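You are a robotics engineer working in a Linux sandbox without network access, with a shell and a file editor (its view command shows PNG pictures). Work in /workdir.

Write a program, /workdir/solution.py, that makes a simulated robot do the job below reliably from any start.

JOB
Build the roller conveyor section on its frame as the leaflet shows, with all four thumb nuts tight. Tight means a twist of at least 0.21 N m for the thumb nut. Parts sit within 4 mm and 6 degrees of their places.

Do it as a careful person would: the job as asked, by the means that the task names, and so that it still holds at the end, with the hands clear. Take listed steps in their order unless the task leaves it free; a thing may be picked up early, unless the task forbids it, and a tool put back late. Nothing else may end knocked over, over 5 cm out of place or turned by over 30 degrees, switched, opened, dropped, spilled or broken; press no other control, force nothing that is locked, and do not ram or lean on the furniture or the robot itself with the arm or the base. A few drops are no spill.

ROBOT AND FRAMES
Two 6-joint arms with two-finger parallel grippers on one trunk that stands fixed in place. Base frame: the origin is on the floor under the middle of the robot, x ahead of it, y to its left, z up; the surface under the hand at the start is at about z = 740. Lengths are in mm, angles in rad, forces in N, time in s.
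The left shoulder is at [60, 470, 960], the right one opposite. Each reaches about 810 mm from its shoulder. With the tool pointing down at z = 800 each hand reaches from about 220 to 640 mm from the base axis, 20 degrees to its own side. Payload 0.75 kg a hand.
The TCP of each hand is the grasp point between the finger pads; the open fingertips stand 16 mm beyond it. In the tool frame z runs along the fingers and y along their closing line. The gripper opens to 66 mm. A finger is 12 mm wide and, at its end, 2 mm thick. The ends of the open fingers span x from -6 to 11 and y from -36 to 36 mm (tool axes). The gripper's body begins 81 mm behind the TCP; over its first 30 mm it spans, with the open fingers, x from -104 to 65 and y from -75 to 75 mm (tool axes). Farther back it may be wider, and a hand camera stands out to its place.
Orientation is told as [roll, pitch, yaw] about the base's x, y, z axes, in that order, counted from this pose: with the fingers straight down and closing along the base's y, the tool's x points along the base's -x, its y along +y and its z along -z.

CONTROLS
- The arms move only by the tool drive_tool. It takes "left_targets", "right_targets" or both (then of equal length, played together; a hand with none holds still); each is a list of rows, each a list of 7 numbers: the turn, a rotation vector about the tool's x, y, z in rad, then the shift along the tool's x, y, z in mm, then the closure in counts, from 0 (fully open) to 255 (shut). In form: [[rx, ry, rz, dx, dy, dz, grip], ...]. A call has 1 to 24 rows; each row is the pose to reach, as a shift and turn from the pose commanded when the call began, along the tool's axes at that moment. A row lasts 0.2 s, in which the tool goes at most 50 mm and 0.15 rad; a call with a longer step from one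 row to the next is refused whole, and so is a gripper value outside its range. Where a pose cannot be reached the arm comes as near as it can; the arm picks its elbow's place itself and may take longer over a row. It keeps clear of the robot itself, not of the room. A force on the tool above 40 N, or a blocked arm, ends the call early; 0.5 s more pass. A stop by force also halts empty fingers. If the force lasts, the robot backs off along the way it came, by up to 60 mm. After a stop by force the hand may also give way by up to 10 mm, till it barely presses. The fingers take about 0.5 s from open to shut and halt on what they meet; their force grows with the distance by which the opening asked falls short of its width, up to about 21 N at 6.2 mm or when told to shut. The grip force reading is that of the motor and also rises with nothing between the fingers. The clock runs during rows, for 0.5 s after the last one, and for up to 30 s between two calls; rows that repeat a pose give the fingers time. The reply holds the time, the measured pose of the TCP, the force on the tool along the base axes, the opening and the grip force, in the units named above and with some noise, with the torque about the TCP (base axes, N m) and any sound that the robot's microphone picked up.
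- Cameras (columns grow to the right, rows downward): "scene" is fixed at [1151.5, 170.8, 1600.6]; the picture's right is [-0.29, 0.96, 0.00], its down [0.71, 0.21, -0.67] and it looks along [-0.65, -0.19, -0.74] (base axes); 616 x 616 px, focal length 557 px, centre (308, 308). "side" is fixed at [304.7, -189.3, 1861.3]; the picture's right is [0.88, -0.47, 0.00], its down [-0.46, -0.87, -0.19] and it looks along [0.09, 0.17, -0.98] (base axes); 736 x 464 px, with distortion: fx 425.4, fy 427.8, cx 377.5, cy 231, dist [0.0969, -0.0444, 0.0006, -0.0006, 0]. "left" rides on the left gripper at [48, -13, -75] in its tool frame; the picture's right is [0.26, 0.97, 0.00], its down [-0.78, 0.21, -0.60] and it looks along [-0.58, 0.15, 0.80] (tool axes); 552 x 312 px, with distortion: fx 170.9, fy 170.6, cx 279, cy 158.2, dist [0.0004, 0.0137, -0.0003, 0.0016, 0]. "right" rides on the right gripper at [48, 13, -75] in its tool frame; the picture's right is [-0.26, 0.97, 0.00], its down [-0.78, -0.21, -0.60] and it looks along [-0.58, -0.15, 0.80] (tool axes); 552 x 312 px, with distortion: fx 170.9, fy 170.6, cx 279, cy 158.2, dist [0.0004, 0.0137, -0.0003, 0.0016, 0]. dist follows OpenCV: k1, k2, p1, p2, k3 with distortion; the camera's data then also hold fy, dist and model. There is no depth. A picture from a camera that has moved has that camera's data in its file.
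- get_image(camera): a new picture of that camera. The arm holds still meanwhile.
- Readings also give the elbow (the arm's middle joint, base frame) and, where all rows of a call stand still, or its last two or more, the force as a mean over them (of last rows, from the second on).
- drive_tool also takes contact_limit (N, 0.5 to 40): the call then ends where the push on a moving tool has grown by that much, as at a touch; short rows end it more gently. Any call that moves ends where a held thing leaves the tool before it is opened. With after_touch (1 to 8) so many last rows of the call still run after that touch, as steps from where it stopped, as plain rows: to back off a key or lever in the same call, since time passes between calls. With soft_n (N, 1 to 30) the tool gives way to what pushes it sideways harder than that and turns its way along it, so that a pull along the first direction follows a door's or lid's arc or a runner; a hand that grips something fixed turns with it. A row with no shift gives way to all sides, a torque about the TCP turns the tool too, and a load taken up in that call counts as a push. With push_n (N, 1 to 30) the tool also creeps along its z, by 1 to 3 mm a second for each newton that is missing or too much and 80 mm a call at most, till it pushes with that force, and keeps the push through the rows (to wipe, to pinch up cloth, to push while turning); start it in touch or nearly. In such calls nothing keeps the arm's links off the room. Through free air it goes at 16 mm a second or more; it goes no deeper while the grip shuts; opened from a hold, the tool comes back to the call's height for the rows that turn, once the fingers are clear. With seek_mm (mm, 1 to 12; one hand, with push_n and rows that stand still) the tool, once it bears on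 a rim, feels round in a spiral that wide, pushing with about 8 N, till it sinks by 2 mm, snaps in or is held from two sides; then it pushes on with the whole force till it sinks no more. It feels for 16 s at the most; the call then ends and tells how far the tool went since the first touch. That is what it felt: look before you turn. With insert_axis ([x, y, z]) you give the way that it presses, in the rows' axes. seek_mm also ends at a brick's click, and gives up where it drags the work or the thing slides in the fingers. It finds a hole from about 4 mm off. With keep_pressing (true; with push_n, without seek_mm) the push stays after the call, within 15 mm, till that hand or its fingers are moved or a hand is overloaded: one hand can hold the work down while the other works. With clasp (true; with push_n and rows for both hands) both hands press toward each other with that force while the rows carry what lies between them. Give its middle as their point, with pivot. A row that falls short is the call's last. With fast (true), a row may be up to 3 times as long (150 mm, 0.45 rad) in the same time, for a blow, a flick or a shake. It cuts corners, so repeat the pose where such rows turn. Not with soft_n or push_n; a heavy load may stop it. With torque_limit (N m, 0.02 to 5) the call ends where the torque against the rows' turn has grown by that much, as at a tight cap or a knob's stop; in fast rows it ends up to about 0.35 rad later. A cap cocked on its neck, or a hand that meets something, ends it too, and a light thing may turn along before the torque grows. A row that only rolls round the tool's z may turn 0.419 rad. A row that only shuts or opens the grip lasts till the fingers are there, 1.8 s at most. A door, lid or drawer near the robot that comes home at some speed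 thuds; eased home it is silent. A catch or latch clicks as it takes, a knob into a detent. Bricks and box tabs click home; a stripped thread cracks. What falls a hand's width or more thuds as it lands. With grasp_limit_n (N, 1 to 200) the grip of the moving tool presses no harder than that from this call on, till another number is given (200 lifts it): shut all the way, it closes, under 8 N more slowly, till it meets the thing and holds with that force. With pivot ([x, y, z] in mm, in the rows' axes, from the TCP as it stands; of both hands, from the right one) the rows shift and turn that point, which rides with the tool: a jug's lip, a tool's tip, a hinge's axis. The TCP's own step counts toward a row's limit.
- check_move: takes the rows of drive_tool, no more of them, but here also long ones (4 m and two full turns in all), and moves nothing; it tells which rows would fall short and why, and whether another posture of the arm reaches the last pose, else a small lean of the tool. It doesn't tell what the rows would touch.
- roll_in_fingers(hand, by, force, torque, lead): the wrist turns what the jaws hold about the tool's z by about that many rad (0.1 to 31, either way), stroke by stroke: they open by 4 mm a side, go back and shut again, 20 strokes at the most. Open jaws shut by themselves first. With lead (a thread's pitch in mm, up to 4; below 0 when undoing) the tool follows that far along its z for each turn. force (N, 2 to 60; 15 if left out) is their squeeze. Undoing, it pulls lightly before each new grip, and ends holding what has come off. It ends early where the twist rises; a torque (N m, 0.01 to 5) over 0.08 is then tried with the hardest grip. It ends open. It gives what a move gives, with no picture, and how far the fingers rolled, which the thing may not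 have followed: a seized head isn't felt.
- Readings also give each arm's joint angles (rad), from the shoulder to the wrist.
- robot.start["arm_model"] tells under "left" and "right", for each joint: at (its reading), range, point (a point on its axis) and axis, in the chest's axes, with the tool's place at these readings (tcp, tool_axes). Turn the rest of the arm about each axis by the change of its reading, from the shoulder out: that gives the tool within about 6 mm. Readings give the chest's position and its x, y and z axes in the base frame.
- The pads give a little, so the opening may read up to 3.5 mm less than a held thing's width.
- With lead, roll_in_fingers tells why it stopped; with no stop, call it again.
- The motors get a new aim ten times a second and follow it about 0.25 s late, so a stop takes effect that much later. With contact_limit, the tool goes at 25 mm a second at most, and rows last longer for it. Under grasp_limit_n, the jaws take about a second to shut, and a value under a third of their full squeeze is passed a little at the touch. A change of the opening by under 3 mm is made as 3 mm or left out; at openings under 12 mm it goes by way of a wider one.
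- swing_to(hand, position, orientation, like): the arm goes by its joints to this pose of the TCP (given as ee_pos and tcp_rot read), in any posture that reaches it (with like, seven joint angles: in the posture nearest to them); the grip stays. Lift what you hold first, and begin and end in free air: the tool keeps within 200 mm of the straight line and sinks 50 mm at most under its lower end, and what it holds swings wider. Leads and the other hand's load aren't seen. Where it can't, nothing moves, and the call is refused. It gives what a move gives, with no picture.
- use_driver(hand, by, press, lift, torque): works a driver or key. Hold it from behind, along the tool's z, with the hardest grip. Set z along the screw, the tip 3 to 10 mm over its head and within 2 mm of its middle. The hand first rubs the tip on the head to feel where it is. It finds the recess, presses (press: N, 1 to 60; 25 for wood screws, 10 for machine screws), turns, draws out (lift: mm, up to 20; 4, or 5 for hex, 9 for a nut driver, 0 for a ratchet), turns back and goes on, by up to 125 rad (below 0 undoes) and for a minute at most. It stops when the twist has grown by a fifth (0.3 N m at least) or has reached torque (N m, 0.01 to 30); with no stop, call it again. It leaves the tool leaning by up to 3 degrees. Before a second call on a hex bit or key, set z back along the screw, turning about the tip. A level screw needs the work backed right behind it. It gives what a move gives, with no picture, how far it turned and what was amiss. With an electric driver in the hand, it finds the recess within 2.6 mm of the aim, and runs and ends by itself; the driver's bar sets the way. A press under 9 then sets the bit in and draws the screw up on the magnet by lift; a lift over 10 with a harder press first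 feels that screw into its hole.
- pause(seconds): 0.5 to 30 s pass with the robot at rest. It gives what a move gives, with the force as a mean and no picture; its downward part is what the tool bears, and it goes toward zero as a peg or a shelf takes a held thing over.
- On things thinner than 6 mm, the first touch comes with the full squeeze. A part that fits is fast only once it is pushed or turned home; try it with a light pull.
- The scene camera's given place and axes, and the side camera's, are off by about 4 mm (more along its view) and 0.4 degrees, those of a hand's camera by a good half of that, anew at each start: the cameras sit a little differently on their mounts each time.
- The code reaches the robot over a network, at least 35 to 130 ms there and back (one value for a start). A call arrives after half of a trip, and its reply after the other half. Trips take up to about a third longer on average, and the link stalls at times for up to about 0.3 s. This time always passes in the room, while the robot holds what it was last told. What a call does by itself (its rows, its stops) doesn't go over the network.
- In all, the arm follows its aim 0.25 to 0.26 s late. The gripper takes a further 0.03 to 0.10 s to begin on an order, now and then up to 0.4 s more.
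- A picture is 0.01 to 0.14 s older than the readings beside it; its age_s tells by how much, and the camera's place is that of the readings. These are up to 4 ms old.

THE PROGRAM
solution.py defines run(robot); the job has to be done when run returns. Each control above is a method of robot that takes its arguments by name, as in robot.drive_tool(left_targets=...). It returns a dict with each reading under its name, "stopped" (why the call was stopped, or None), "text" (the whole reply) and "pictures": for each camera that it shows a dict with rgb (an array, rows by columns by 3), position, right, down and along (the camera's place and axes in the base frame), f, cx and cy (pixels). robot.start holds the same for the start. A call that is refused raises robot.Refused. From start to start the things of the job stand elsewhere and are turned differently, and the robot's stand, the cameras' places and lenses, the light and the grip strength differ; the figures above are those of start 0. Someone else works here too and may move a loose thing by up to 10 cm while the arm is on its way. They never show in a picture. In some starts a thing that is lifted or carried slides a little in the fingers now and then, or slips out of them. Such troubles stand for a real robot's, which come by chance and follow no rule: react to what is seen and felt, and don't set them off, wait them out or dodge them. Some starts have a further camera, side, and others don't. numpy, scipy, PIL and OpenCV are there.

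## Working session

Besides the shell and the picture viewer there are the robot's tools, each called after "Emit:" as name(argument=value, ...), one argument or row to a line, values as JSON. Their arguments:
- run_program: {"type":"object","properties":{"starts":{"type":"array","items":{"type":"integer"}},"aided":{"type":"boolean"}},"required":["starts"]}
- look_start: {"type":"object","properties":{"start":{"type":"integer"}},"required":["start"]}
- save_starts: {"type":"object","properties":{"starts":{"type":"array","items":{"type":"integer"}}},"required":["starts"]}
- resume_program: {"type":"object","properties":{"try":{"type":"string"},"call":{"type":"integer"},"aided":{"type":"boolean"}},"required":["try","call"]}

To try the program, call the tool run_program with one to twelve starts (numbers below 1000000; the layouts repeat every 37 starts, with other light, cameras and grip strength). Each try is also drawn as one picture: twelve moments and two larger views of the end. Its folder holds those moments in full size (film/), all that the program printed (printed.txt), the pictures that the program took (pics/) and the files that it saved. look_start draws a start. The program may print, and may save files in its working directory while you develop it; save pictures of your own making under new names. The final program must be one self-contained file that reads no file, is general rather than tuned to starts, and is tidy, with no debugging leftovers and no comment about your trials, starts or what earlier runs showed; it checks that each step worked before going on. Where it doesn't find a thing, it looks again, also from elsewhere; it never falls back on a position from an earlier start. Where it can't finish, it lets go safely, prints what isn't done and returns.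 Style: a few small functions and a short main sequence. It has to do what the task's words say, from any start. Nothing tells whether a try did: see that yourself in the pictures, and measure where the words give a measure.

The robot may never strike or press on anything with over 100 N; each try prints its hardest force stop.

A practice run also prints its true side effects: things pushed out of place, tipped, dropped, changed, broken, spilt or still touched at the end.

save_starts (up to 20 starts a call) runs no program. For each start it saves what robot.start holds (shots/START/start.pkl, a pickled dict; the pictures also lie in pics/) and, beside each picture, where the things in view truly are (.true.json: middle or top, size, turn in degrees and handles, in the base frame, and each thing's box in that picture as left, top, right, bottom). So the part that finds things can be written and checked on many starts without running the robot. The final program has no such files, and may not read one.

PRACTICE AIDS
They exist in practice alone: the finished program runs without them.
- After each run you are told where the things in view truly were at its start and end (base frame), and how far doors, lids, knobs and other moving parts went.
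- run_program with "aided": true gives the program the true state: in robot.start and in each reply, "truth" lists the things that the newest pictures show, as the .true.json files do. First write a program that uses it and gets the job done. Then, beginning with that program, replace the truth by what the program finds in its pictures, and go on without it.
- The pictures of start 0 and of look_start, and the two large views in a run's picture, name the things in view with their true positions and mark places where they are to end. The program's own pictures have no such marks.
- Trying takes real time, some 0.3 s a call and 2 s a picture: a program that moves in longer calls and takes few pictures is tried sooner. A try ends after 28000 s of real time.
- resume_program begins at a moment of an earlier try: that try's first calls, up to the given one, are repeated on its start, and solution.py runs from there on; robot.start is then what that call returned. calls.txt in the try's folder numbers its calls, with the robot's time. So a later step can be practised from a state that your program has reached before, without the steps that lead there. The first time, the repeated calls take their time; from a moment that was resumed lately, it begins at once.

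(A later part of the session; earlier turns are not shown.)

View /workdir/v/g.png

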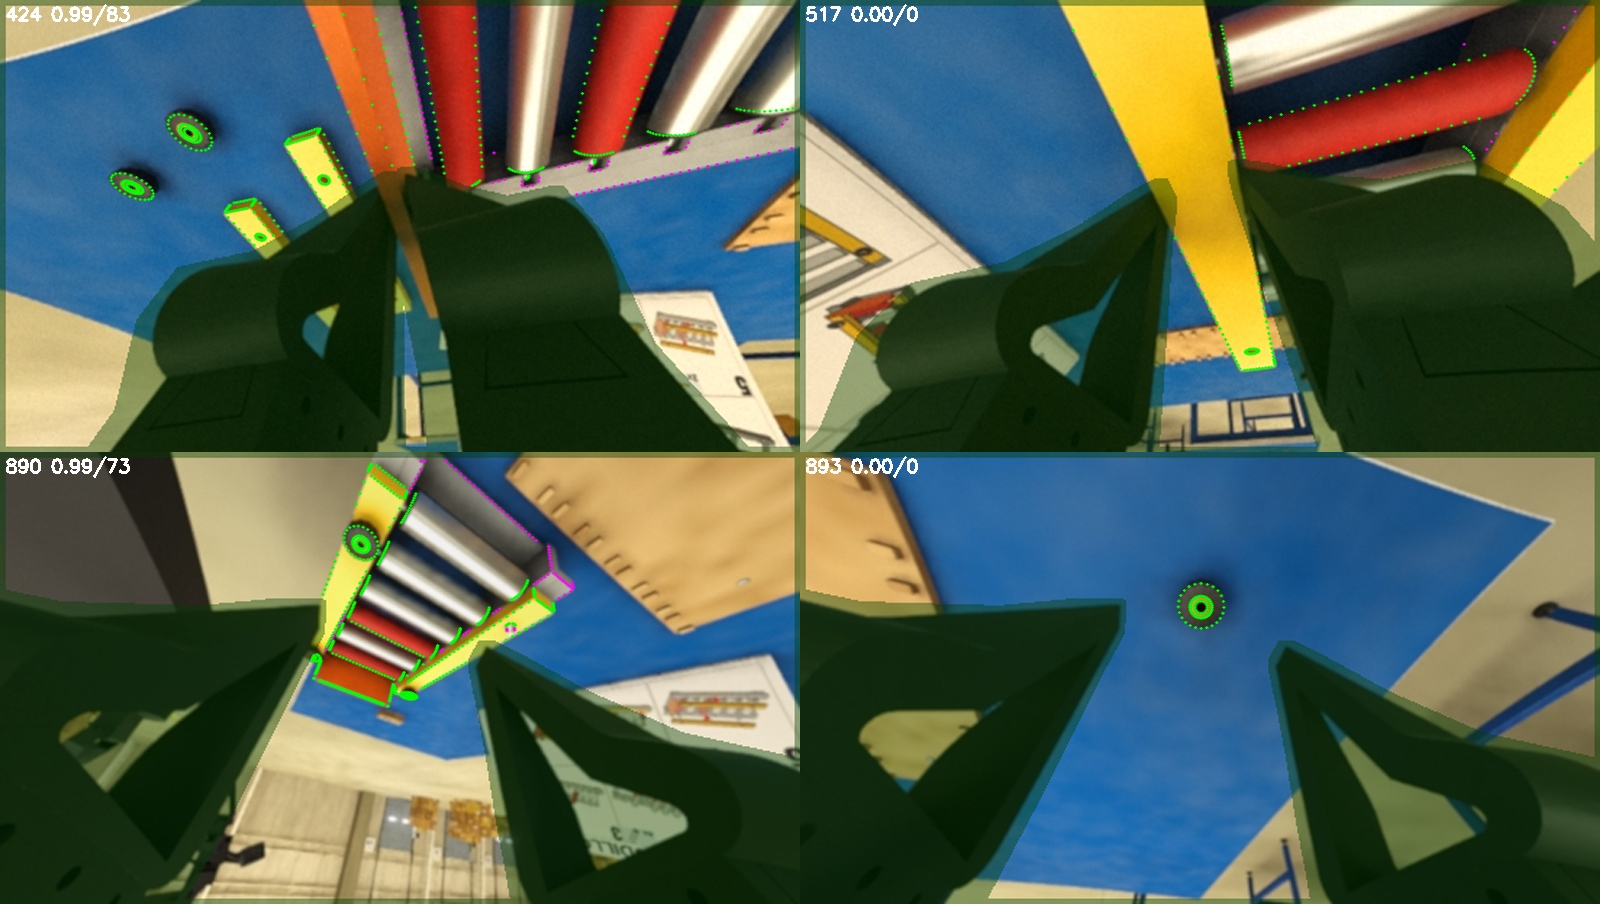

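```bash
cd /workdir; wc -l src/*.py; cat src/a_geom.py src/b_arm.py
```

```text
   85 src/a_geom.py
  249 src/b_arm.py
  118 src/c_view.py
  345 src/d_things.py
   77 src/e_find.py
   51 src/f_calib.py
  165 src/g_cell.py
   61 src/h_plan.py
  124 src/i_handle.py
   73 src/j_shift.py
  126 src/k_fit.py
  118 src/l_job.py
   25 src/m_main.py
 1617 total
"""Builds the roller conveyor section that the leaflet shows."""
import collections
import itertools

import cv2
import numpy as np
from scipy.spatial.transform import Rotation

TABLE = 740.0
DOWN = np.diag([-1.0, 1.0, -1.0, 1.0])      # fingers straight down, closing along y


LOG = CHECKPOINT = lambda *values: None


class Trouble(Exception):
    """A step did not go as planned."""


# ---------------------------------------------------------------- poses

def at(x=0.0, y=0.0, z=0.0):
    pose = np.eye(4)
    pose[:3, 3] = x, y, z
    return pose


def turn(axis, angle):
    i, j = (axis + 1) % 3, (axis + 2) % 3
    pose = np.eye(4)
    pose[i, i] = pose[j, j] = np.cos(angle)
    pose[j, i] = np.sin(angle)
    pose[i, j] = -pose[j, i]
    return pose


def flat(x, y, yaw, z=TABLE):
    return at(x, y, z) @ turn(2, yaw)


def yaw_of(pose):
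    return np.arctan2(pose[1, 0], pose[0, 0])


def inverse(pose):
    result = np.eye(4)
    result[:3, :3] = pose[:3, :3].T
    result[:3, 3] = -pose[:3, :3].T @ pose[:3, 3]
    return result


def apply(pose, points):
    return np.asarray(points) @ pose[:3, :3].T + pose[:3, 3]


def from_step(step):
    """The pose of a step, given as a rotation vector and a shift."""
    pose = at(*step[3:])
    pose[:3, :3] = cv2.Rodrigues(np.array(step[:3], float))[0]
    return pose


def step_between(first, second):
    pose = inverse(first) @ second
    return np.r_[Rotation.from_matrix(pose[:3, :3]).as_rotvec(), pose[:3, 3]]


def twists_in(pose, twists):
    """Small motions given in the base frame, as steps of that pose."""
    rotation, origin = pose[:3, :3], pose[:3, 3]
    return np.c_[twists[:, :3] @ rotation, (twists[:, 3:] + np.cross(twists[:, :3], origin)) @ rotation]


def twists_of(pose):
    """The six small motions about and along the axes of a pose, in the base frame."""
    return twists_in(inverse(pose), np.eye(6))


def wrapped(angle, period=2 * np.pi):
    return (angle + period / 2) % period - period / 2


def grid(*axes):
    return np.array(list(itertools.product(*axes)), float)


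# ---------------------------------------------------------------- arms

LINKS = [(0, 0, 0), (0, 0, 0), (59.55, 0, 300), (0, 0, 300), (0, 0, 0), (0, 0, 0)]
JOINT_AXES = [2, 1, 1, 2, 1, 2]
HAND_LENGTH = 199.7
JOINT_LOW = np.array([-2.9, -1.7, 0.42, -2.9, 0.2, -3.0])
JOINT_HIGH = np.array([2.9, 1.205, 3.0, 2.9, 2.15, 3.0])
JOINT_STRIDE = np.array([0.07, 0.07, 0.07, 0.11, 0.11, 0.13])
# Spread of an arm's unknown errors: joint zeros, sag, camera mount, shoulder mount.
ERROR_SPREAD = np.repeat([0.02, 0.05, 0.01, 0.004, 2.5, 0.005, 5.0], 3)
SAGGING = [1, 2, 4]
OPEN = 66.0
TRAVEL = 915.0


class Arm:
    """One arm. Poses are true ones: its calibrated errors and joint friction are allowed for."""

    def __init__(self, robot, name):
        self.robot, self.name = robot, name
        self.side = 1 if name == 'left' else -1
        self.shoulder = at(60, 470 * self.side, 960)
        self.signs = np.array([-self.side, 1, 1, -self.side, 1, -self.side])
        self.errors = np.zeros(len(ERROR_SPREAD))
        self.way = np.ones(6)
        self.extra_lag = np.zeros((2, 6))
        self.opening = OPEN
        self.held = self.grip = None      # the part in the hand, and its pose in the tool's axes
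        self.parked = False
        self.read(robot.start)
        self.commanded = self.chain(self.joints)[-1]
        self.mount = inverse(self.commanded) @ camera_pose(robot.start['pictures'][name])

    def chain(self, joints):
        """Ideal poses of the six joints and of the tool."""
        poses = [self.shoulder]
        for link, axis, angle in zip(LINKS, JOINT_AXES, joints * self.signs):
            poses.append(poses[-1] @ at(*link) @ turn(axis, angle))
        return poses[1:] + [poses[-1] @ at(z=HAND_LENGTH)]

    def joint_twists(self, chain):
        return np.array([sign * np.r_[pose[:3, axis], np.cross(pose[:3, 3], pose[:3, axis])]
                         for pose, axis, sign in zip(chain, JOINT_AXES, self.signs)])

    @staticmethod
    def load(joints):
        """Rough share of the arm's weight that the three pitching joints bear."""
        _, lift, elbow, roll, wrist, _ = joints
        sine, cosine = np.sin(lift + elbow), np.cos(lift + elbow)
        hand = sine * np.cos(wrist) + cosine * np.cos(roll) * np.sin(wrist)
        forearm = 0.975 * sine + 0.175 * hand
        return np.array([0.131 * np.cos(lift) + 0.66 * np.sin(lift) + 0.4 * forearm, forearm,
                         cosine * np.sin(wrist) + sine * np.cos(roll) * np.cos(wrist)])

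    def bend(self, joints):
        return self.errors[:6] + (self.errors[6:9] * self.load(joints.T).T) @ np.eye(6)[SAGGING]

    def base(self):
        return self.shoulder @ from_step(self.errors[15:]) @ inverse(self.shoulder)

    @property
    def pose(self):
        return self.base() @ self.chain(self.joints + self.bend(self.joints))[-1]

    def eye(self, tool):
        return tool @ self.mount @ from_step(self.errors[9:15])

    def camera(self, joints):
        """The camera's pose at these readings, and how it moves with each of the arm's errors."""
        chain = [self.base() @ pose for pose in self.chain(joints + self.bend(joints))]
        camera, turns = self.eye(chain[-1]), self.joint_twists(chain)
        return camera, np.vstack([turns, turns[SAGGING] * self.load(joints)[:, None],
                                  twists_of(camera), twists_of(self.shoulder)])

    def solve_all(self, poses):
        """The joint readings that put the tool at each of some poses, and which of these are in reach."""
        local = inverse(self.base() @ self.shoulder) @ poses
        x, y, z = (local[:, :3, 3] - HAND_LENGTH * local[:, :3, 2]).T
        upper, lower, crook = np.hypot(59.55, 300), 300, np.arctan2(59.55, 300)
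        cosine = np.clip((x * x + y * y + z * z - upper ** 2 - lower ** 2) / (2 * upper * lower), -1, 1)
        swing, fold = np.arctan2(y, x), np.arccos(cosine)
        lift = np.arctan2(np.hypot(x, y), z) - np.arctan2(lower * np.sin(fold), upper + lower * cosine)
        wrist = Rotation.from_euler('zy', -np.c_[swing, lift + fold]).as_matrix() @ local[:, :3, :3]
        joints = self.signs * np.c_[swing, lift - crook, fold + crook, np.arctan2(wrist[:, 1, 2], wrist[:, 0, 2]),
                                    np.arccos(np.clip(wrist[:, 2, 2], -1, 1)), np.arctan2(wrist[:, 2, 1], -wrist[:, 2, 0])]
        joints -= self.bend(joints - self.errors[:6])
        return joints, ((joints > JOINT_LOW) & (joints < JOINT_HIGH)).all(1)

    def solve(self, pose):
        """Joint readings that put the tool at a pose; None if it is out of reach."""
        joints, in_reach = self.solve_all(pose[None])
        return joints[0] if in_reach[0] else None

    def read(self, reply):
        """Takes in a reply. The tool's position is read more finely than the joints, so both count."""
        joints = np.delete(np.array(reply[self.name + '_joint angles'], float), 2)
        chain = self.chain(joints)
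        told = at(*reply[self.name + '_ee_pos'])
        told[:3, :3] = Rotation.from_euler('xyz', reply[self.name + '_tcp_rot']).as_matrix()
        weight = np.repeat([0.5, 0.01], 3)
        slope = twists_in(chain[-1], self.joint_twists(chain)) * weight
        miss = step_between(chain[-1], told @ DOWN) * weight
        self.joints = joints + np.linalg.solve(slope @ slope.T + np.eye(6), slope @ miss)
        self.width = reply[self.name + '_gripper_width']
        self.twist = -chain[-1][:3, 2] @ reply[self.name + '_moment']

    def lag(self, joints):
        """How far each joint comes to rest from its aim when it has last moved in self.way."""
        shoulder = self.load(joints)[0]
        rising = [-3.4, -4.5 + 10 * shoulder, -3.5, -4.2, -4.8, -5.3]
        falling = [3.4, 13 + 40 * shoulder, 14, 3.8, 4.6, 5.3]
        return np.where(self.way > 0, *(np.array([rising, falling]) / 1000 + self.extra_lag))

    def aims(self, path):
        """The poses to command so that the joints follow a path."""
        aims, last = [], self.joints
        for joints in path:
            moves = abs(joints - last) > 5e-4
            self.way = np.where(moves, np.sign(joints - last), self.way)
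            last = np.where(moves, joints, last)
            aims.append(self.chain(joints - self.lag(joints))[-1])
        return aims

    def rows(self, aims):
        closure = float(np.clip(255 * (1 - self.opening / OPEN), 0, 255))
        rows = [[*map(float, step_between(self.commanded, aim)), closure] for aim in aims]
        self.commanded = aims[-1]
        return rows

    def drive(self, aims, **options):
        """One call of the drive. Tells why it was stopped, if it was."""
        reply = self.robot.drive_tool(**{self.name + '_targets': self.rows(aims)}, **options)
        self.read(reply)
        if reply['stopped']:
            self.lose_aim()
        return reply['stopped']

    def play(self, aims):
        """Commands the poses, in rows short enough to be taken."""
        steps = []
        for first, second in zip([self.commanded] + aims, aims):
            step = step_between(first, second)
            count = int(max(np.linalg.norm(step[:3]) / 0.14, np.linalg.norm(step[3:]) / 48)) + 1
            steps += [first @ from_step(step * (k + 1) / count) for k in range(count)]
        for first in range(0, len(steps), 24):
            stopped = self.drive(steps[first:first + 24])
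            if stopped:
                raise Trouble(f'the {self.name} arm was stopped: {stopped}')

    def lose_aim(self):
        self.commanded = self.chain(self.joints)[-1]

    def eased(self, path):
        """A joint path with points put in wherever a joint would have to hurry."""
        points = []
        for first, second in zip([self.joints] + path, path):
            count = int(max(abs(second - first) / JOINT_STRIDE)) + 1
            points += [first + (second - first) * (k + 1) / count for k in range(count)]
        return points

    def follow(self, path, learn=True):
        """Moves along a joint path; in free air the miss at its end tells the friction."""
        aims = self.aims(self.eased(path))
        self.play(aims + aims[-1:])
        if learn:
            miss = np.clip(self.joints - path[-1], -0.01, 0.01)
            self.extra_lag[(self.way < 0).astype(int), range(6)] += 0.25 * miss
            self.extra_lag = np.clip(self.extra_lag, -0.02, 0.02)

    def reach(self, pose):
        joints = self.solve(pose)
        if joints is None:
            raise Trouble(f'the {self.name} arm cannot reach {pose[:3, 3].round()}')
        return joints

    def line(self, pose, stride=20.0):
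        """The joint path that takes the wrist straight to where it belongs for a pose."""
        wrist, end = self.pose @ at(z=-HAND_LENGTH), self.reach(pose)
        step = step_between(wrist, pose @ at(z=-HAND_LENGTH))
        count = int(max(np.linalg.norm(step[3:]), 250 * np.linalg.norm(step[:3])) / stride) + 1
        path = [self.solve(wrist @ from_step(step * k / count) @ at(z=HAND_LENGTH)) for k in range(1, count)]
        return [joints for joints in path if joints is not None] + [end]

    def move(self, pose, stride=20.0, learn=True):
        self.follow(self.line(pose, stride), learn)

    def settle(self, pose, within=0.6):
        """Corrects until the tool is at the pose; a turn counts by what it does 100 mm away, height by a third."""
        for _ in range(8):
            tilt, miss = step_between(self.pose, pose)[:3], (pose - self.pose)[:3, 3] * [1, 1, 1 / 3]
            if max(100 * np.linalg.norm(tilt), np.linalg.norm(miss)) < within:
                break
            self.follow([self.reach(pose)])

    def set_fingers(self, opening):
        self.opening = opening
        self.play([self.commanded] * 3)

    def relax(self):
        """Takes the pressure off whatever the hand bears on."""
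        self.follow([self.joints], learn=False)

    def seek(self):
        """Presses down and feels round for a way in."""
        self.drive([self.commanded] * 2, push_n=8, seek_mm=4, insert_axis=(-self.pose[2, :3]).tolist())
        self.lose_aim()

    @property
    def wrist(self):
        """How far the hand is rolled about its z."""
        return self.signs[5] * self.joints[5]

    def roll(self, angle, **options):
        """Rolls the hand about its z. Tells why it was stopped, if it was."""
        count = int(abs(angle) / 0.4) + 1
        self.way[5] = np.sign(self.signs[5] * angle)
        return self.drive([self.commanded @ turn(2, angle * (k + 1) / count) for k in range(count)], **options)

    def raised(self, pose, height):
        """The pose at another height, drawn towards the shoulder as far as is needed to reach it with ease."""
        pose = at(z=height - pose[2, 3]) @ pose
        inward = np.r_[(self.shoulder - pose)[:2, 3], 0]
        for share in np.arange(0, 0.5, 0.005):
            joints = self.solve(at(*share * inward) @ pose)
            if joints is not None and joints[2] > 0.7:
                return at(*share * inward) @ pose
        return pose

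    def rise(self):
        if self.pose[2, 3] < TRAVEL - 15:
            self.move(self.raised(self.pose, TRAVEL))

    def travel(self, pose):
        """Goes to a pose by way of the height at which nothing stands."""
        self.rise()
        over = self.raised(pose, max(TRAVEL, pose[2, 3]))
        self.follow(self.line(over) if self.held else [self.reach(over)])
        if pose[2, 3] < TRAVEL:
            self.move(pose)
        self.parked = False

    def park(self):
        """Swings the hand out of the way, which also fixes the commanded pose anew."""
        aim = at(300, 480 * self.side, 1030) @ DOWN
        self.read(self.robot.swing_to(hand=self.name, position=aim[:3, 3].tolist(), orientation=[0, 0, 0],
                                      like=[0, -0.37, 0, 2.07, 0, 1.45, 0]))
        self.commanded, self.parked = aim, True
```

```bash
cd /workdir; cat src/c_view.py src/d_things.py
```

```text
# ---------------------------------------------------------------- pictures and edge fitting

Fit = collections.namedtuple('Fit', 'pose information share count')


def camera_pose(picture):
    left, _, right = np.linalg.svd(np.array([picture['right'], picture['down'], picture['along']]).T)
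    pose = at(*picture['position'])
    pose[:3, :3] = left @ right
    return pose


def sample(image, pixels):
    pixels = pixels.astype(np.float32)
    return cv2.remap(image, pixels[..., 0], pixels[..., 1], cv2.INTER_LINEAR, borderMode=cv2.BORDER_REPLICATE)


class View:
    """A picture with its camera; `usable` leaves out the border and the hand's own fingers."""

    def __init__(self, picture, pose):
        self.pose = pose
        self.rgb = picture['rgb'].astype(np.float32)
        self.light = 255 * (self.rgb / 255) ** 1.8
        self.focal = np.array([picture['f'], picture.get('fy', picture['f'])])
        self.centre = np.array([picture['cx'], picture['cy']]) - 0.5
        self.lens = picture.get('dist', np.zeros(5))
        self.usable = np.pad(np.ones(np.subtract(self.rgb.shape[:2], 8), np.float32), 4)

    def pixels(self, points):
        """Where points, given in the camera's axes, show in the picture."""
        k1, k2, p1, p2, k3 = self.lens
        depth = np.maximum(points[..., 2], 1e-3)
        x, y = points[..., 0] / depth, points[..., 1] / depth
        r2 = np.minimum(x * x + y * y, 5)
        gain = 1 + r2 * (k1 + r2 * (k2 + r2 * k3))
        return np.stack([x * gain + 2 * p1 * x * y + p2 * (r2 + 2 * x * x),
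                         y * gain + p1 * (r2 + 2 * y * y) + 2 * p2 * x * y], -1) * self.focal + self.centre

    def project(self, points):
        return self.pixels(apply(inverse(self.pose), points))

    def sees(self, pixels):
        return sample(self.usable, pixels.reshape(1, -1, 2) if pixels.ndim < 3 else pixels).reshape(pixels.shape[:-1]) > 0.99

    def outline(self, pose, edges):
        """Pixels and normals of the edge points of a thing at a pose in the camera's axes, and which are in view."""
        points = apply(pose, edges[:, :3])
        pixels = self.pixels(points)
        along = self.pixels(points + 0.5 * edges[:, 3:] @ pose[:3, :3].T) - pixels
        length = np.linalg.norm(along, axis=1) + 1e-9
        seen = self.sees(pixels) & (length * points[:, 2] > 0.12 * self.focal[0])
        return pixels, along[:, ::-1] * [-1, 1] / length[:, None], seen

    def nearest_edges(self, pixels, normals, reach):
        """Offset along each normal to the likeliest edge, and that edge's contrast."""
        offsets = np.arange(-reach - 1, reach + 1.01, 0.5)
        line = pixels[:, None] + offsets[None, :, None] * normals[:, None]
        along = (normals[:, ::-1] * [1, -1])[:, None]
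        profile = sum(sample(self.light, line + k * along) for k in (-0.8, 0, 0.8)) / 3
        slope = np.linalg.norm(profile[:, 2:] - profile[:, :-2], axis=2)
        inner, offsets = slope[:, 1:-1], offsets[2:-2]
        peaks = (inner >= slope[:, :-2]) & (inner > slope[:, 2:]) & (inner > 0.35 * slope.max(1, keepdims=True))
        score = np.minimum(inner, 40) * peaks * np.exp(-0.5 * (offsets / (0.6 * reach)) ** 2)
        best = score.argmax(1)
        before, peak, after = (slope[range(len(best)), best + k] for k in range(3))
        shift = 0.25 * (before - after) / np.minimum(before - 2 * peak + after, -1e-6)
        return offsets[best] + shift, peak * (score.max(1) > 0)

    def coloured(self, colour):
        return colour(*np.moveaxis(self.rgb, 2, 0)).astype(np.float32)

    def best_match(self, poses, edges, blur, marks=()):
        """Of many poses in the camera's axes, the one at which a thing's edges and coloured marks suit the picture."""
        image = cv2.GaussianBlur(self.light, (0, 0), 0.7 * blur)
        gx, gy = cv2.Sobel(image, -1, 1, 0) / 8, cv2.Sobel(image, -1, 0, 1) / 8
        field = np.dstack([(gx * gx - gy * gy).sum(2), (2 * gx * gy).sum(2)])
        field *= (self.usable / ((gx * gx + gy * gy).sum(2) + 150))[..., None]
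        field, scores = cv2.GaussianBlur(field, (0, 0), blur), []
        edges = edges[::len(edges) // 150 + 1]
        marks = [(spots, cv2.GaussianBlur(self.coloured(colour), (0, 0), 1) * self.usable) for spots, colour in marks if len(spots)]
        for batch in np.array_split(poses, len(poses) // 2000 + 1):
            turns = batch[:, :3, :3].transpose(0, 2, 1)
            points = edges[:, :3] @ turns + batch[:, None, :3, 3]
            pixels = self.pixels(points)
            dx, dy = np.moveaxis(self.pixels(points + edges[:, 3:] @ turns) - pixels, -1, 0)
            doubled = np.stack([dy * dy - dx * dx, -2 * dx * dy], -1) / (dx * dx + dy * dy + 1e-9)[..., None]
            scores.append((sample(field, pixels) * doubled).sum(2).mean(1) + 0.5 * sum(
                sample(chart, self.pixels(spots @ turns + batch[:, None, :3, 3])).mean(1) for spots, chart in marks))
        return poses[np.concatenate(scores).argmax()]

    def fit(self, pose, edges_at, spread, reaches=(5, 4, 3, 2.5, 2, 2)):
        """Fits a thing's pose in the camera's axes to the edges in the picture.

        edges_at(pose) gives the thing's unhidden edge points, spread how far each of its six motions may
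        go (or an information matrix). Returns the pose, its information matrix, and the share and number of edge points that match.
        """
        start, prior = pose, spread if np.ndim(spread) == 2 else np.diag(np.array(spread, float) ** -2)
        nudges = [from_step(step) for step in np.diag(np.repeat([1e-4, 1e-2], 3))]
        for reach in reaches:
            edges = edges_at(pose)
            pixels, normals, seen = self.outline(pose, edges) if len(edges) else ([], [], [])
            if sum(seen) < 10:
                return start, prior, 0.0, 0
            points, pixels, normals = edges[seen, :3], pixels[seen], normals[seen]
            offsets, contrast = self.nearest_edges(pixels, normals, reach)
            slopes = np.array([((self.pixels(apply(pose @ nudge, points)) - pixels) * normals).sum(1)
                               for nudge in nudges]).T / np.repeat([1e-4, 1e-2], 3)
            trust, step, gone = 4 * np.clip(contrast / 25, 0, 1) * (contrast > 7), np.zeros(6), step_between(start, pose)
            for _ in range(6):
                weights = trust / (1 + ((offsets - slopes @ step) * 5 / reach) ** 2) ** 2
                information = slopes.T @ (weights[:, None] * slopes) + prior
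                step = np.linalg.solve(information, slopes.T @ (weights * offsets) - prior @ gone)
            pose = pose @ from_step(step)
        matches = (abs(offsets - slopes @ step) < 0.8) & (contrast > 7)
        return Fit(pose, information, matches.mean(), int(matches.sum()))


# ---------------------------------------------------------------- the things and their shapes

# The frame's own axes: x across it and away from the robot, y towards slot 1, z up from the table.
RAIL_TOP, RAIL_END, RAIL_INSIDE, RAIL_OUTSIDE = 48.0, 170.0, 72.0, 105.0
SLOTS = 135.0 - 50 * np.arange(6)
STUD_X, STUD_Y, STUD_TOP = 89.0, 110.0, 74.0
CHANNEL = -152.0
CROSS_MEMBERS = [(138, 166), (-4, 24), (-166, -138)]


def segment(start, end, count):
    """Edge points along a line, each with the edge's direction."""
    start, span = np.array(start, float), np.subtract(end, start, dtype=float)
    shares = (np.arange(count)[:, None] + 0.5) / count
    return np.c_[start + shares * span, np.tile(span / np.linalg.norm(span), (count, 1))]


def circle(centre, axis, radius, count):
    angles = np.arange(count) * 2 * np.pi / count
    u, v = np.eye(3)[(axis + 1) % 3], np.eye(3)[(axis + 2) % 3]
    cosine, sine = np.cos(angles)[:, None], np.sin(angles)[:, None]
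    return np.c_[centre + radius * (cosine * u + sine * v), cosine * v - sine * u]


def flanks(start, end, radius, eye, count):
    """The two lines that bound a cylinder as seen from the eye."""
    line = segment(start, end, count)
    axis, to_eye = line[0, 3:], eye - np.array(start)
    to_eye = to_eye - axis * (to_eye @ axis)
    distance = max(np.linalg.norm(to_eye), radius + 1)
    lean, to_eye = radius / distance, to_eye / distance
    return np.vstack([line + np.r_[radius * (lean * to_eye + k * np.sqrt(1 - lean ** 2) * np.cross(axis, to_eye)), 0, 0, 0]
                      for k in (-1, 1)])


def box(xs, ys, zs):
    return np.sort(np.array([xs, ys, zs], float)).T


class Thing:
    """A rigid thing: its pose, the boxes that fill it, and the edges that it shows."""
    boxes = np.zeros((0, 2, 3))

    def __init__(self, pose):
        self.pose = pose

    @property
    def place(self):
        return self.pose[:3, 3]

    def hides(self, points, eye, inset=0.15):
        """Which points, in the thing's own axes, it hides from the eye."""
        sight = (eye - points)[:, None] + 1e-9
        first = (self.boxes[:, 0] + inset - points[:, None]) / sight
        second = (self.boxes[:, 1] - inset - points[:, None]) / sight
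        enter, leave = np.minimum(first, second).max(2), np.maximum(first, second).min(2)
        return ((enter < leave) & (leave > 0) & (enter < 1)).any(1)

    def distance(self, points):
        """How far points in the base frame are from the thing."""
        local = apply(inverse(self.pose), points)[:, None]
        beyond = np.maximum(self.boxes[:, 0] - local, local - self.boxes[:, 1])
        return (np.linalg.norm(np.maximum(beyond, 0), axis=2) + np.minimum(beyond.max(2), 0)).min(1)

    def rim(self):
        """Points all round the thing, halfway up."""
        (x0, y0, z0), (x1, y1, z1) = self.boxes[0]
        xs, ys, zs = np.linspace(x0, x1, 30), np.linspace(y0, y1, 10), [(z0 + z1) / 2]
        return apply(self.pose, np.vstack([grid(xs, [y0, y1], zs), grid([x0, x1], ys, zs)]))

    def edges_in(self, view, others):
        """The function that gives the edges left in sight when the thing has a pose in the camera's axes."""
        def edges_at(pose):
            edges = self.edges(inverse(pose)[:3, 3])
            for other in others:
                if other is not self and len(edges):
                    to_other = inverse(other.pose) @ view.pose
                    edges = edges[~other.hides(apply(to_other @ pose, edges[:, :3]), to_other[:3, 3], -1)]
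            return edges
        return edges_at


def frame_shape():
    edges, boxes = [], []
    top, wall, under = RAIL_TOP, 84.2, 34.7
    lands = np.r_[RAIL_END, np.c_[SLOTS + 6.4, SLOTS - 6.4].ravel(), -RAIL_END]
    for s in (-1, 1):
        inside, outside = s * RAIL_INSIDE, s * RAIL_OUTSIDE
        edges += [segment([outside, -RAIL_END, z], [outside, RAIL_END, z], n) for z, n in ((top, 60), (under, 40))]
        edges += [segment([inside, a, 4], [inside, b, 4], 11) for a, b in ((-130, -10), (30, 130))]
        edges += [segment([inside + s, y, top], [s * wall - s, y, top], 3) for y in lands[1:-1]]
        edges += [segment([s * wall, y - 4, top], [s * wall, y + 4, top], 2) for y in SLOTS]
        for a, b in zip(lands[::2], lands[1::2]):
            edges.append(segment([inside, a - 2, top], [inside, max(b, -136) + 2, top], 7 if b > CHANNEL else 2))
            boxes.append(box([inside, s * wall + s], [a, b], [4, top]))
        boxes += [box([inside, s * wall], [-RAIL_END, RAIL_END], [4, 36]),
                  box([s * wall, outside], [-RAIL_END, RAIL_END], [under, top])]
        for k in (-1, 1):
            y = k * RAIL_END
            edges += [segment([inside + s, y, top], [outside - s, y, top], 10),
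                      segment([inside, y, 8], [inside, y, top - 2], 8),
                      segment([outside, y, under + 1], [outside, y, top - 1], 3)]
            boxes += [box([s * 63, inside], [CHANNEL + k * 5.8, CHANNEL + k * 8.8], [7, top]),
                      box(s * STUD_X + np.array([-2.8, 2.8]), k * STUD_Y + np.array([-2.8, 2.8]), [top, STUD_TOP])]
    for a, b in CROSS_MEMBERS:
        edges += [segment([-62, y, 6.9], [62, y, 6.9], 24) for y in (a, b)]
        boxes.append(box([-RAIL_INSIDE, RAIL_INSIDE], [a, b], [4, 6.9]))
    return np.vstack(edges), np.array(boxes)


class Frame(Thing):
    straight_edges, boxes = frame_shape()

    def edges(self, eye):
        studs = [flanks([x, y, RAIL_TOP + 3], [x, y, STUD_TOP - 3], 3.9, eye, 8)
                 for x, y in grid([-STUD_X, STUD_X], [-STUD_Y, STUD_Y])]
        edges = np.vstack([self.straight_edges] + studs)
        return edges[~self.hides(edges[:, :3], eye)]

    @staticmethod
    def marks():
        rails = grid([-95, 95], np.linspace(-160, 160, 17), [RAIL_TOP])
        members = grid(np.linspace(-40, 40, 5), np.mean(CROSS_MEMBERS, 1), [7])
        windows = grid([-30, 0, 30], [-100, -70, -40, 55, 80, 105], [0])
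        return [(rails, is_steel), (members, is_steel), (windows, is_table)]


class Fixture(Thing):
    """Something that the hands only have to keep away from."""

    def __init__(self, pose, size):
        super().__init__(pose)
        self.boxes = np.array([[-np.array(size) / 2, np.array(size) / 2]])


def box_edges(size, gap):
    """The twelve edges of a box, left off within `gap` of its corners."""
    edges = []
    for axis, (a, b) in itertools.product(range(3), grid([-0.5, 0.5], [-0.5, 0.5])):
        if size[axis] > 2 * gap:
            middle = np.roll([0, a, b], axis) * size
            span = np.eye(3)[axis] * (size[axis] / 2 - gap)
            edges.append(segment(middle - span, middle + span, int(np.sqrt(size[axis]) * 2)))
    return np.vstack(edges)


def contrast(first, second):
    return (first - second) / (first + second + 20)


def is_table(r, g, b):
    return contrast(b, r) > 0.25


def is_steel(r, g, b):
    return (abs(contrast(r, b)) < 0.2) & (abs(contrast(r, g)) < 0.1) & (g > 70)


def is_pin(r, g, b):
    return (abs(contrast(r, b)) < 0.25) & (r > 60)


def is_brass(r, g, b):
    return (contrast(r, b) > 0.1) & (r > 85)


class Part(Thing):
    """A part to be fitted. It has its origin in its middle, and the fingers close along its y axis."""
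    size = None
    rest = None           # height of its middle where it lies ready
    leeway = 0.8          # doubt about its place, in mm, that a good sighting may leave
    pinch = None          # height at which the pads take it, above its middle
    offsets = [(0, 0)]    # how far along it and further up they may take it instead
    steepest = 35         # how far the hand may lean along it, in degrees
    entry = None          # how far above its seat it first meets the frame
    stand = None          # size of the stand that it lies ready on
    spins = [np.eye(4), turn(2, np.pi)]       # turns that leave it looking the same

    def __init__(self, pose):
        super().__init__(pose)
        self.boxes = np.array([[-self.size / 2, self.size / 2]])
        self.origin = pose    # where it last lay ready
        self.seat = None      # its pose in the frame's axes once it lies there
        self.quality = self.doubt = 0.0

    def spine(self):
        reach = (self.size[0] - self.size[1]) / 2
        return apply(self.pose, grid(np.linspace(-reach, reach, 1 + int(reach / 5)), [0], [0]))

    @classmethod
    def footprint(cls, x, y):
        """Weights for a map of its colour, seen from above: plus on the part, minus beside it and past its ends."""
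        (length, width), x, y = cls.size[:2] / 2, abs(x), abs(y)
        inside = (x < length - 3) & (y < cls.core)
        beside = (x < length) & (abs(y - width - 10) < 4)
        beyond = (abs(x - length - 7) < 4) & (y < cls.core)
        return inside / inside.sum() - 0.5 * beside / beside.sum() - 0.25 * beyond / beyond.sum()


class Roller(Part):
    size = np.array([138.0, 30, 30])
    rest, heights, core = 21.0, [21], 9
    pinch, offsets, entry = -2, [(0, 0), (-12, 0), (-12, 3), (-24, 3)], 23
    stand = (120, 46, 3)
    spins = [spin @ turn(0, roll) for spin in Part.spins for roll in np.radians(np.arange(-30, 31, 3))]

    def edges(self, eye):
        sides = flanks([-62, 0, 0], [62, 0, 0], 15, eye, 20)
        edges = [sides[np.linalg.norm(sides[:, :3] - eye, axis=1) < self.sides_show]]
        for s in (-1, 1):
            rim = circle([s * 66.5, 0, 0], 0, 15, 48)
            pin = np.vstack([flanks([s * 72, 0, 0], [s * 80, 0, 0], 3.1, eye, 5), circle([s * 81, 0, 0], 0, 3.1, 8)])
            if s * eye[0] < 69:
                share = (s * 69 - pin[:, :1]) / (eye[0] - pin[:, :1])
                pin = pin[np.linalg.norm(pin[:, 1:3] + share * (eye[1:] - pin[:, 1:3]), axis=1) > 16]
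            edges += [rim[rim[:, 1:3] @ eye[1:] > 9 * np.linalg.norm(eye[1:])], pin]
        return np.vstack(edges)

    def marks(self, eye):
        facing = np.r_[0, eye[1:]] / np.linalg.norm(eye[1:])
        pins = grid([x for x in (-79, -77, -75, 75, 77, 79) if np.sign(x) * eye[0] > 69 - 0.4 * eye @ facing], [0], [0])
        body = [(segment([-55, 0, 0], [55, 0, 0], 23)[:, :3] + 15 * facing, self.colour)]
        return body + [(pins.reshape(-1, 3) + 3 * facing, is_pin)] * (self.seat is None)

    def distance(self, points):
        local = apply(inverse(self.pose), points)
        beyond = np.c_[abs(local[:, 0]) - 69, np.hypot(local[:, 1], local[:, 2]) - 15]
        return np.linalg.norm(np.maximum(beyond, 0), axis=1) + np.minimum(beyond.max(1), 0)


class SteelRoller(Roller):
    name, count = 'steel roller', 4
    sides_show = 105      # from farther off, its mirror finish blends with the table
    colour = staticmethod(is_steel)


class BrakeRoller(Roller):
    name, count = 'brake roller', 2
    sides_show = np.inf

    @staticmethod
    def colour(r, g, b):
        return (contrast(r, g) > 0.3) & (contrast(g, b) < 0.2)


class EndStop(Part):
    name, count = 'end stop', 1
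    size = np.array([141.0, 6, 88])
    rest, heights, core, leeway = 49.0, [35, 60, 86], 2.5, 2.0
    pinch, steepest, entry, stand = 30, 25, 41, (80, 34, 24)
    outline = np.vstack([box_edges(size, 8)] + [segment([x, -2, 44], [x, 2, 44], 3) for x in (-70.5, 70.5)])

    @staticmethod
    def colour(r, g, b):
        return (contrast(r, g) > 0.1) & (contrast(r, b) > 0.3) & (g > 1.25 * b)

    def edges(self, eye):
        edges = self.outline[self.outline[:, 2] + self.place[2] > TABLE + 19]
        return edges[~self.hides(edges[:, :3], eye)]

    def marks(self, eye):
        return [(grid(np.linspace(-60, 60, 9), [3 * np.sign(eye[1])], [5, 20, 35]), self.colour)]


class Bar(Part):
    name, count = 'guide bar', 2
    size = np.array([300.0, 30, 16])
    rest, heights, core = 8.0, [3, 14], 11
    pinch, offsets, steepest, entry = 4, [(0, 0), (-12, 0), (-24, 0), (-36, 0)], 40, 26
    outline = np.vstack([box_edges(size, 2)] + [circle([x, 0, 8], 2, 5, 16) for x in (-STUD_Y, STUD_Y)])

    @staticmethod
    def colour(r, g, b):
        return (contrast(g, b) > 0.12) & (contrast(r, g) < 0.18) & (g > 60)

    def edges(self, eye):
        return self.outline[~self.hides(self.outline[:, :3], eye)]

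    def marks(self, eye):
        return [(grid(np.linspace(-140, 140, 15), [-9, 9], [8]), self.colour)]


class Nut(Part):
    name, count = 'thumb nut', 4
    size = np.array([30.0, 30, 17])
    rest, heights = 8.5, [16]
    pinch, offsets, steepest, entry = 3.5, [(-3.5, 0)], 50, 10
    spins = [turn(2, yaw) for yaw in np.arange(24) * np.pi / 12]

    @staticmethod
    def colour(r, g, b):
        return (abs(contrast(r, b)) < 0.25) & (g < 125)

    @classmethod
    def footprint(cls, x, y):
        inside, around = abs(np.hypot(x, y) - 11) < 2, abs(np.hypot(x, y) - 22) < 3
        return inside / inside.sum() - 0.75 * around / around.sum()

    def edges(self, eye):
        return np.vstack([circle([0, 0, 7.5], 2, 7, 32), circle([0, 0, 7.5], 2, 4, 16), circle([0, 0, 7], 2, 14.4, 24)])

    def marks(self, eye):
        return [(circle([0, 0, 8], 2, 10.5, 12)[:, :3], self.colour), (circle([0, 0, 7.5], 2, 5.5, 12)[:, :3], is_brass)]

    def distance(self, points):
        local = apply(inverse(self.pose), points)
        beyond = np.c_[abs(local[:, 2]) - 8.5, np.hypot(local[:, 0], local[:, 1]) - 15]
        return np.linalg.norm(np.maximum(beyond, 0), axis=1) + np.minimum(beyond.max(1), 0)


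KINDS = [SteelRoller, BrakeRoller, EndStop, Bar, Nut]

# A finger's cross-sections: z, least and greatest x, and its inner and outer face beyond half the opening.
FINGER = np.array([[-70, -32, 20.5, 6, 26], [-64, -30, 22, 6, 25], [-56, -27, 27.5, 5.5, 25], [-48, -24, 28.5, 5, 25],
                   [-38, -20, 21.5, 4, 22.5], [-20, -13, 15.5, 2.8, 16.5], [0, -6, 12, 1.5, 8], [16, -1.3, 8, 0.2, 2]])


def finger_section(z, opening):
    low, high, inner, outer = (np.interp(z, FINGER[:, 0], column) for column in FINGER.T[1:])
    return grid([low, high], [opening / 2 + inner, opening / 2 + outer], [z])


class Hand(Thing):
    """A hand that holds a part, as far as it hides things from the other hand's camera."""
    boxes = np.array([box([-10, 14], [-27, 27], [-10, 16]), box([-22, 23], [-39, 39], [-40, -10]),
                      box([-32, 29], [-42, 42], [-70, -40]), box([-104, 65], [-75, 75], [-250, -70])])


def hand_points(opening, side):
    """Points on the outside of a hand, in the tool's axes."""
    finger = np.vstack([finger_section(z, opening) for z in (16, 12, 8, 4, 0, -4, -8, -13, -19, -26, -35, -45, -55, -65)])
    finger = np.vstack([finger, (finger[1::4] + finger[3::4]) / 2])
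    body = [grid([-33, 22], np.linspace(-75, 75, 11), [-70, -110]), grid([37, 60], np.array([-25, 0]) * side, [-63, -88]),
            grid([-104, -80, -56], [-35, 0, 35], [-81]), grid([-104, 50], [-45, 0, 45], [-130, -170])]
    return np.vstack([finger, finger * [1, -1, 1]] + body)


def mask_fingers(view, tool, opening):
    levels, mask = FINGER[:, 0], np.zeros(view.usable.shape, np.uint8)
    for upper, lower, s in ((a, b, s) for a, b in zip(levels, levels[1:]) for s in (-1, 1)):
        corners = np.vstack([finger_section(z, opening) for z in (upper, lower)]) * [1, s, 1]
        cv2.fillConvexPoly(mask, cv2.convexHull(view.project(apply(tool, corners)).clip(-9999, 9999).astype(np.int32)), 1)
    view.usable *= cv2.dilate(mask, np.ones((9, 9))) == 0
```

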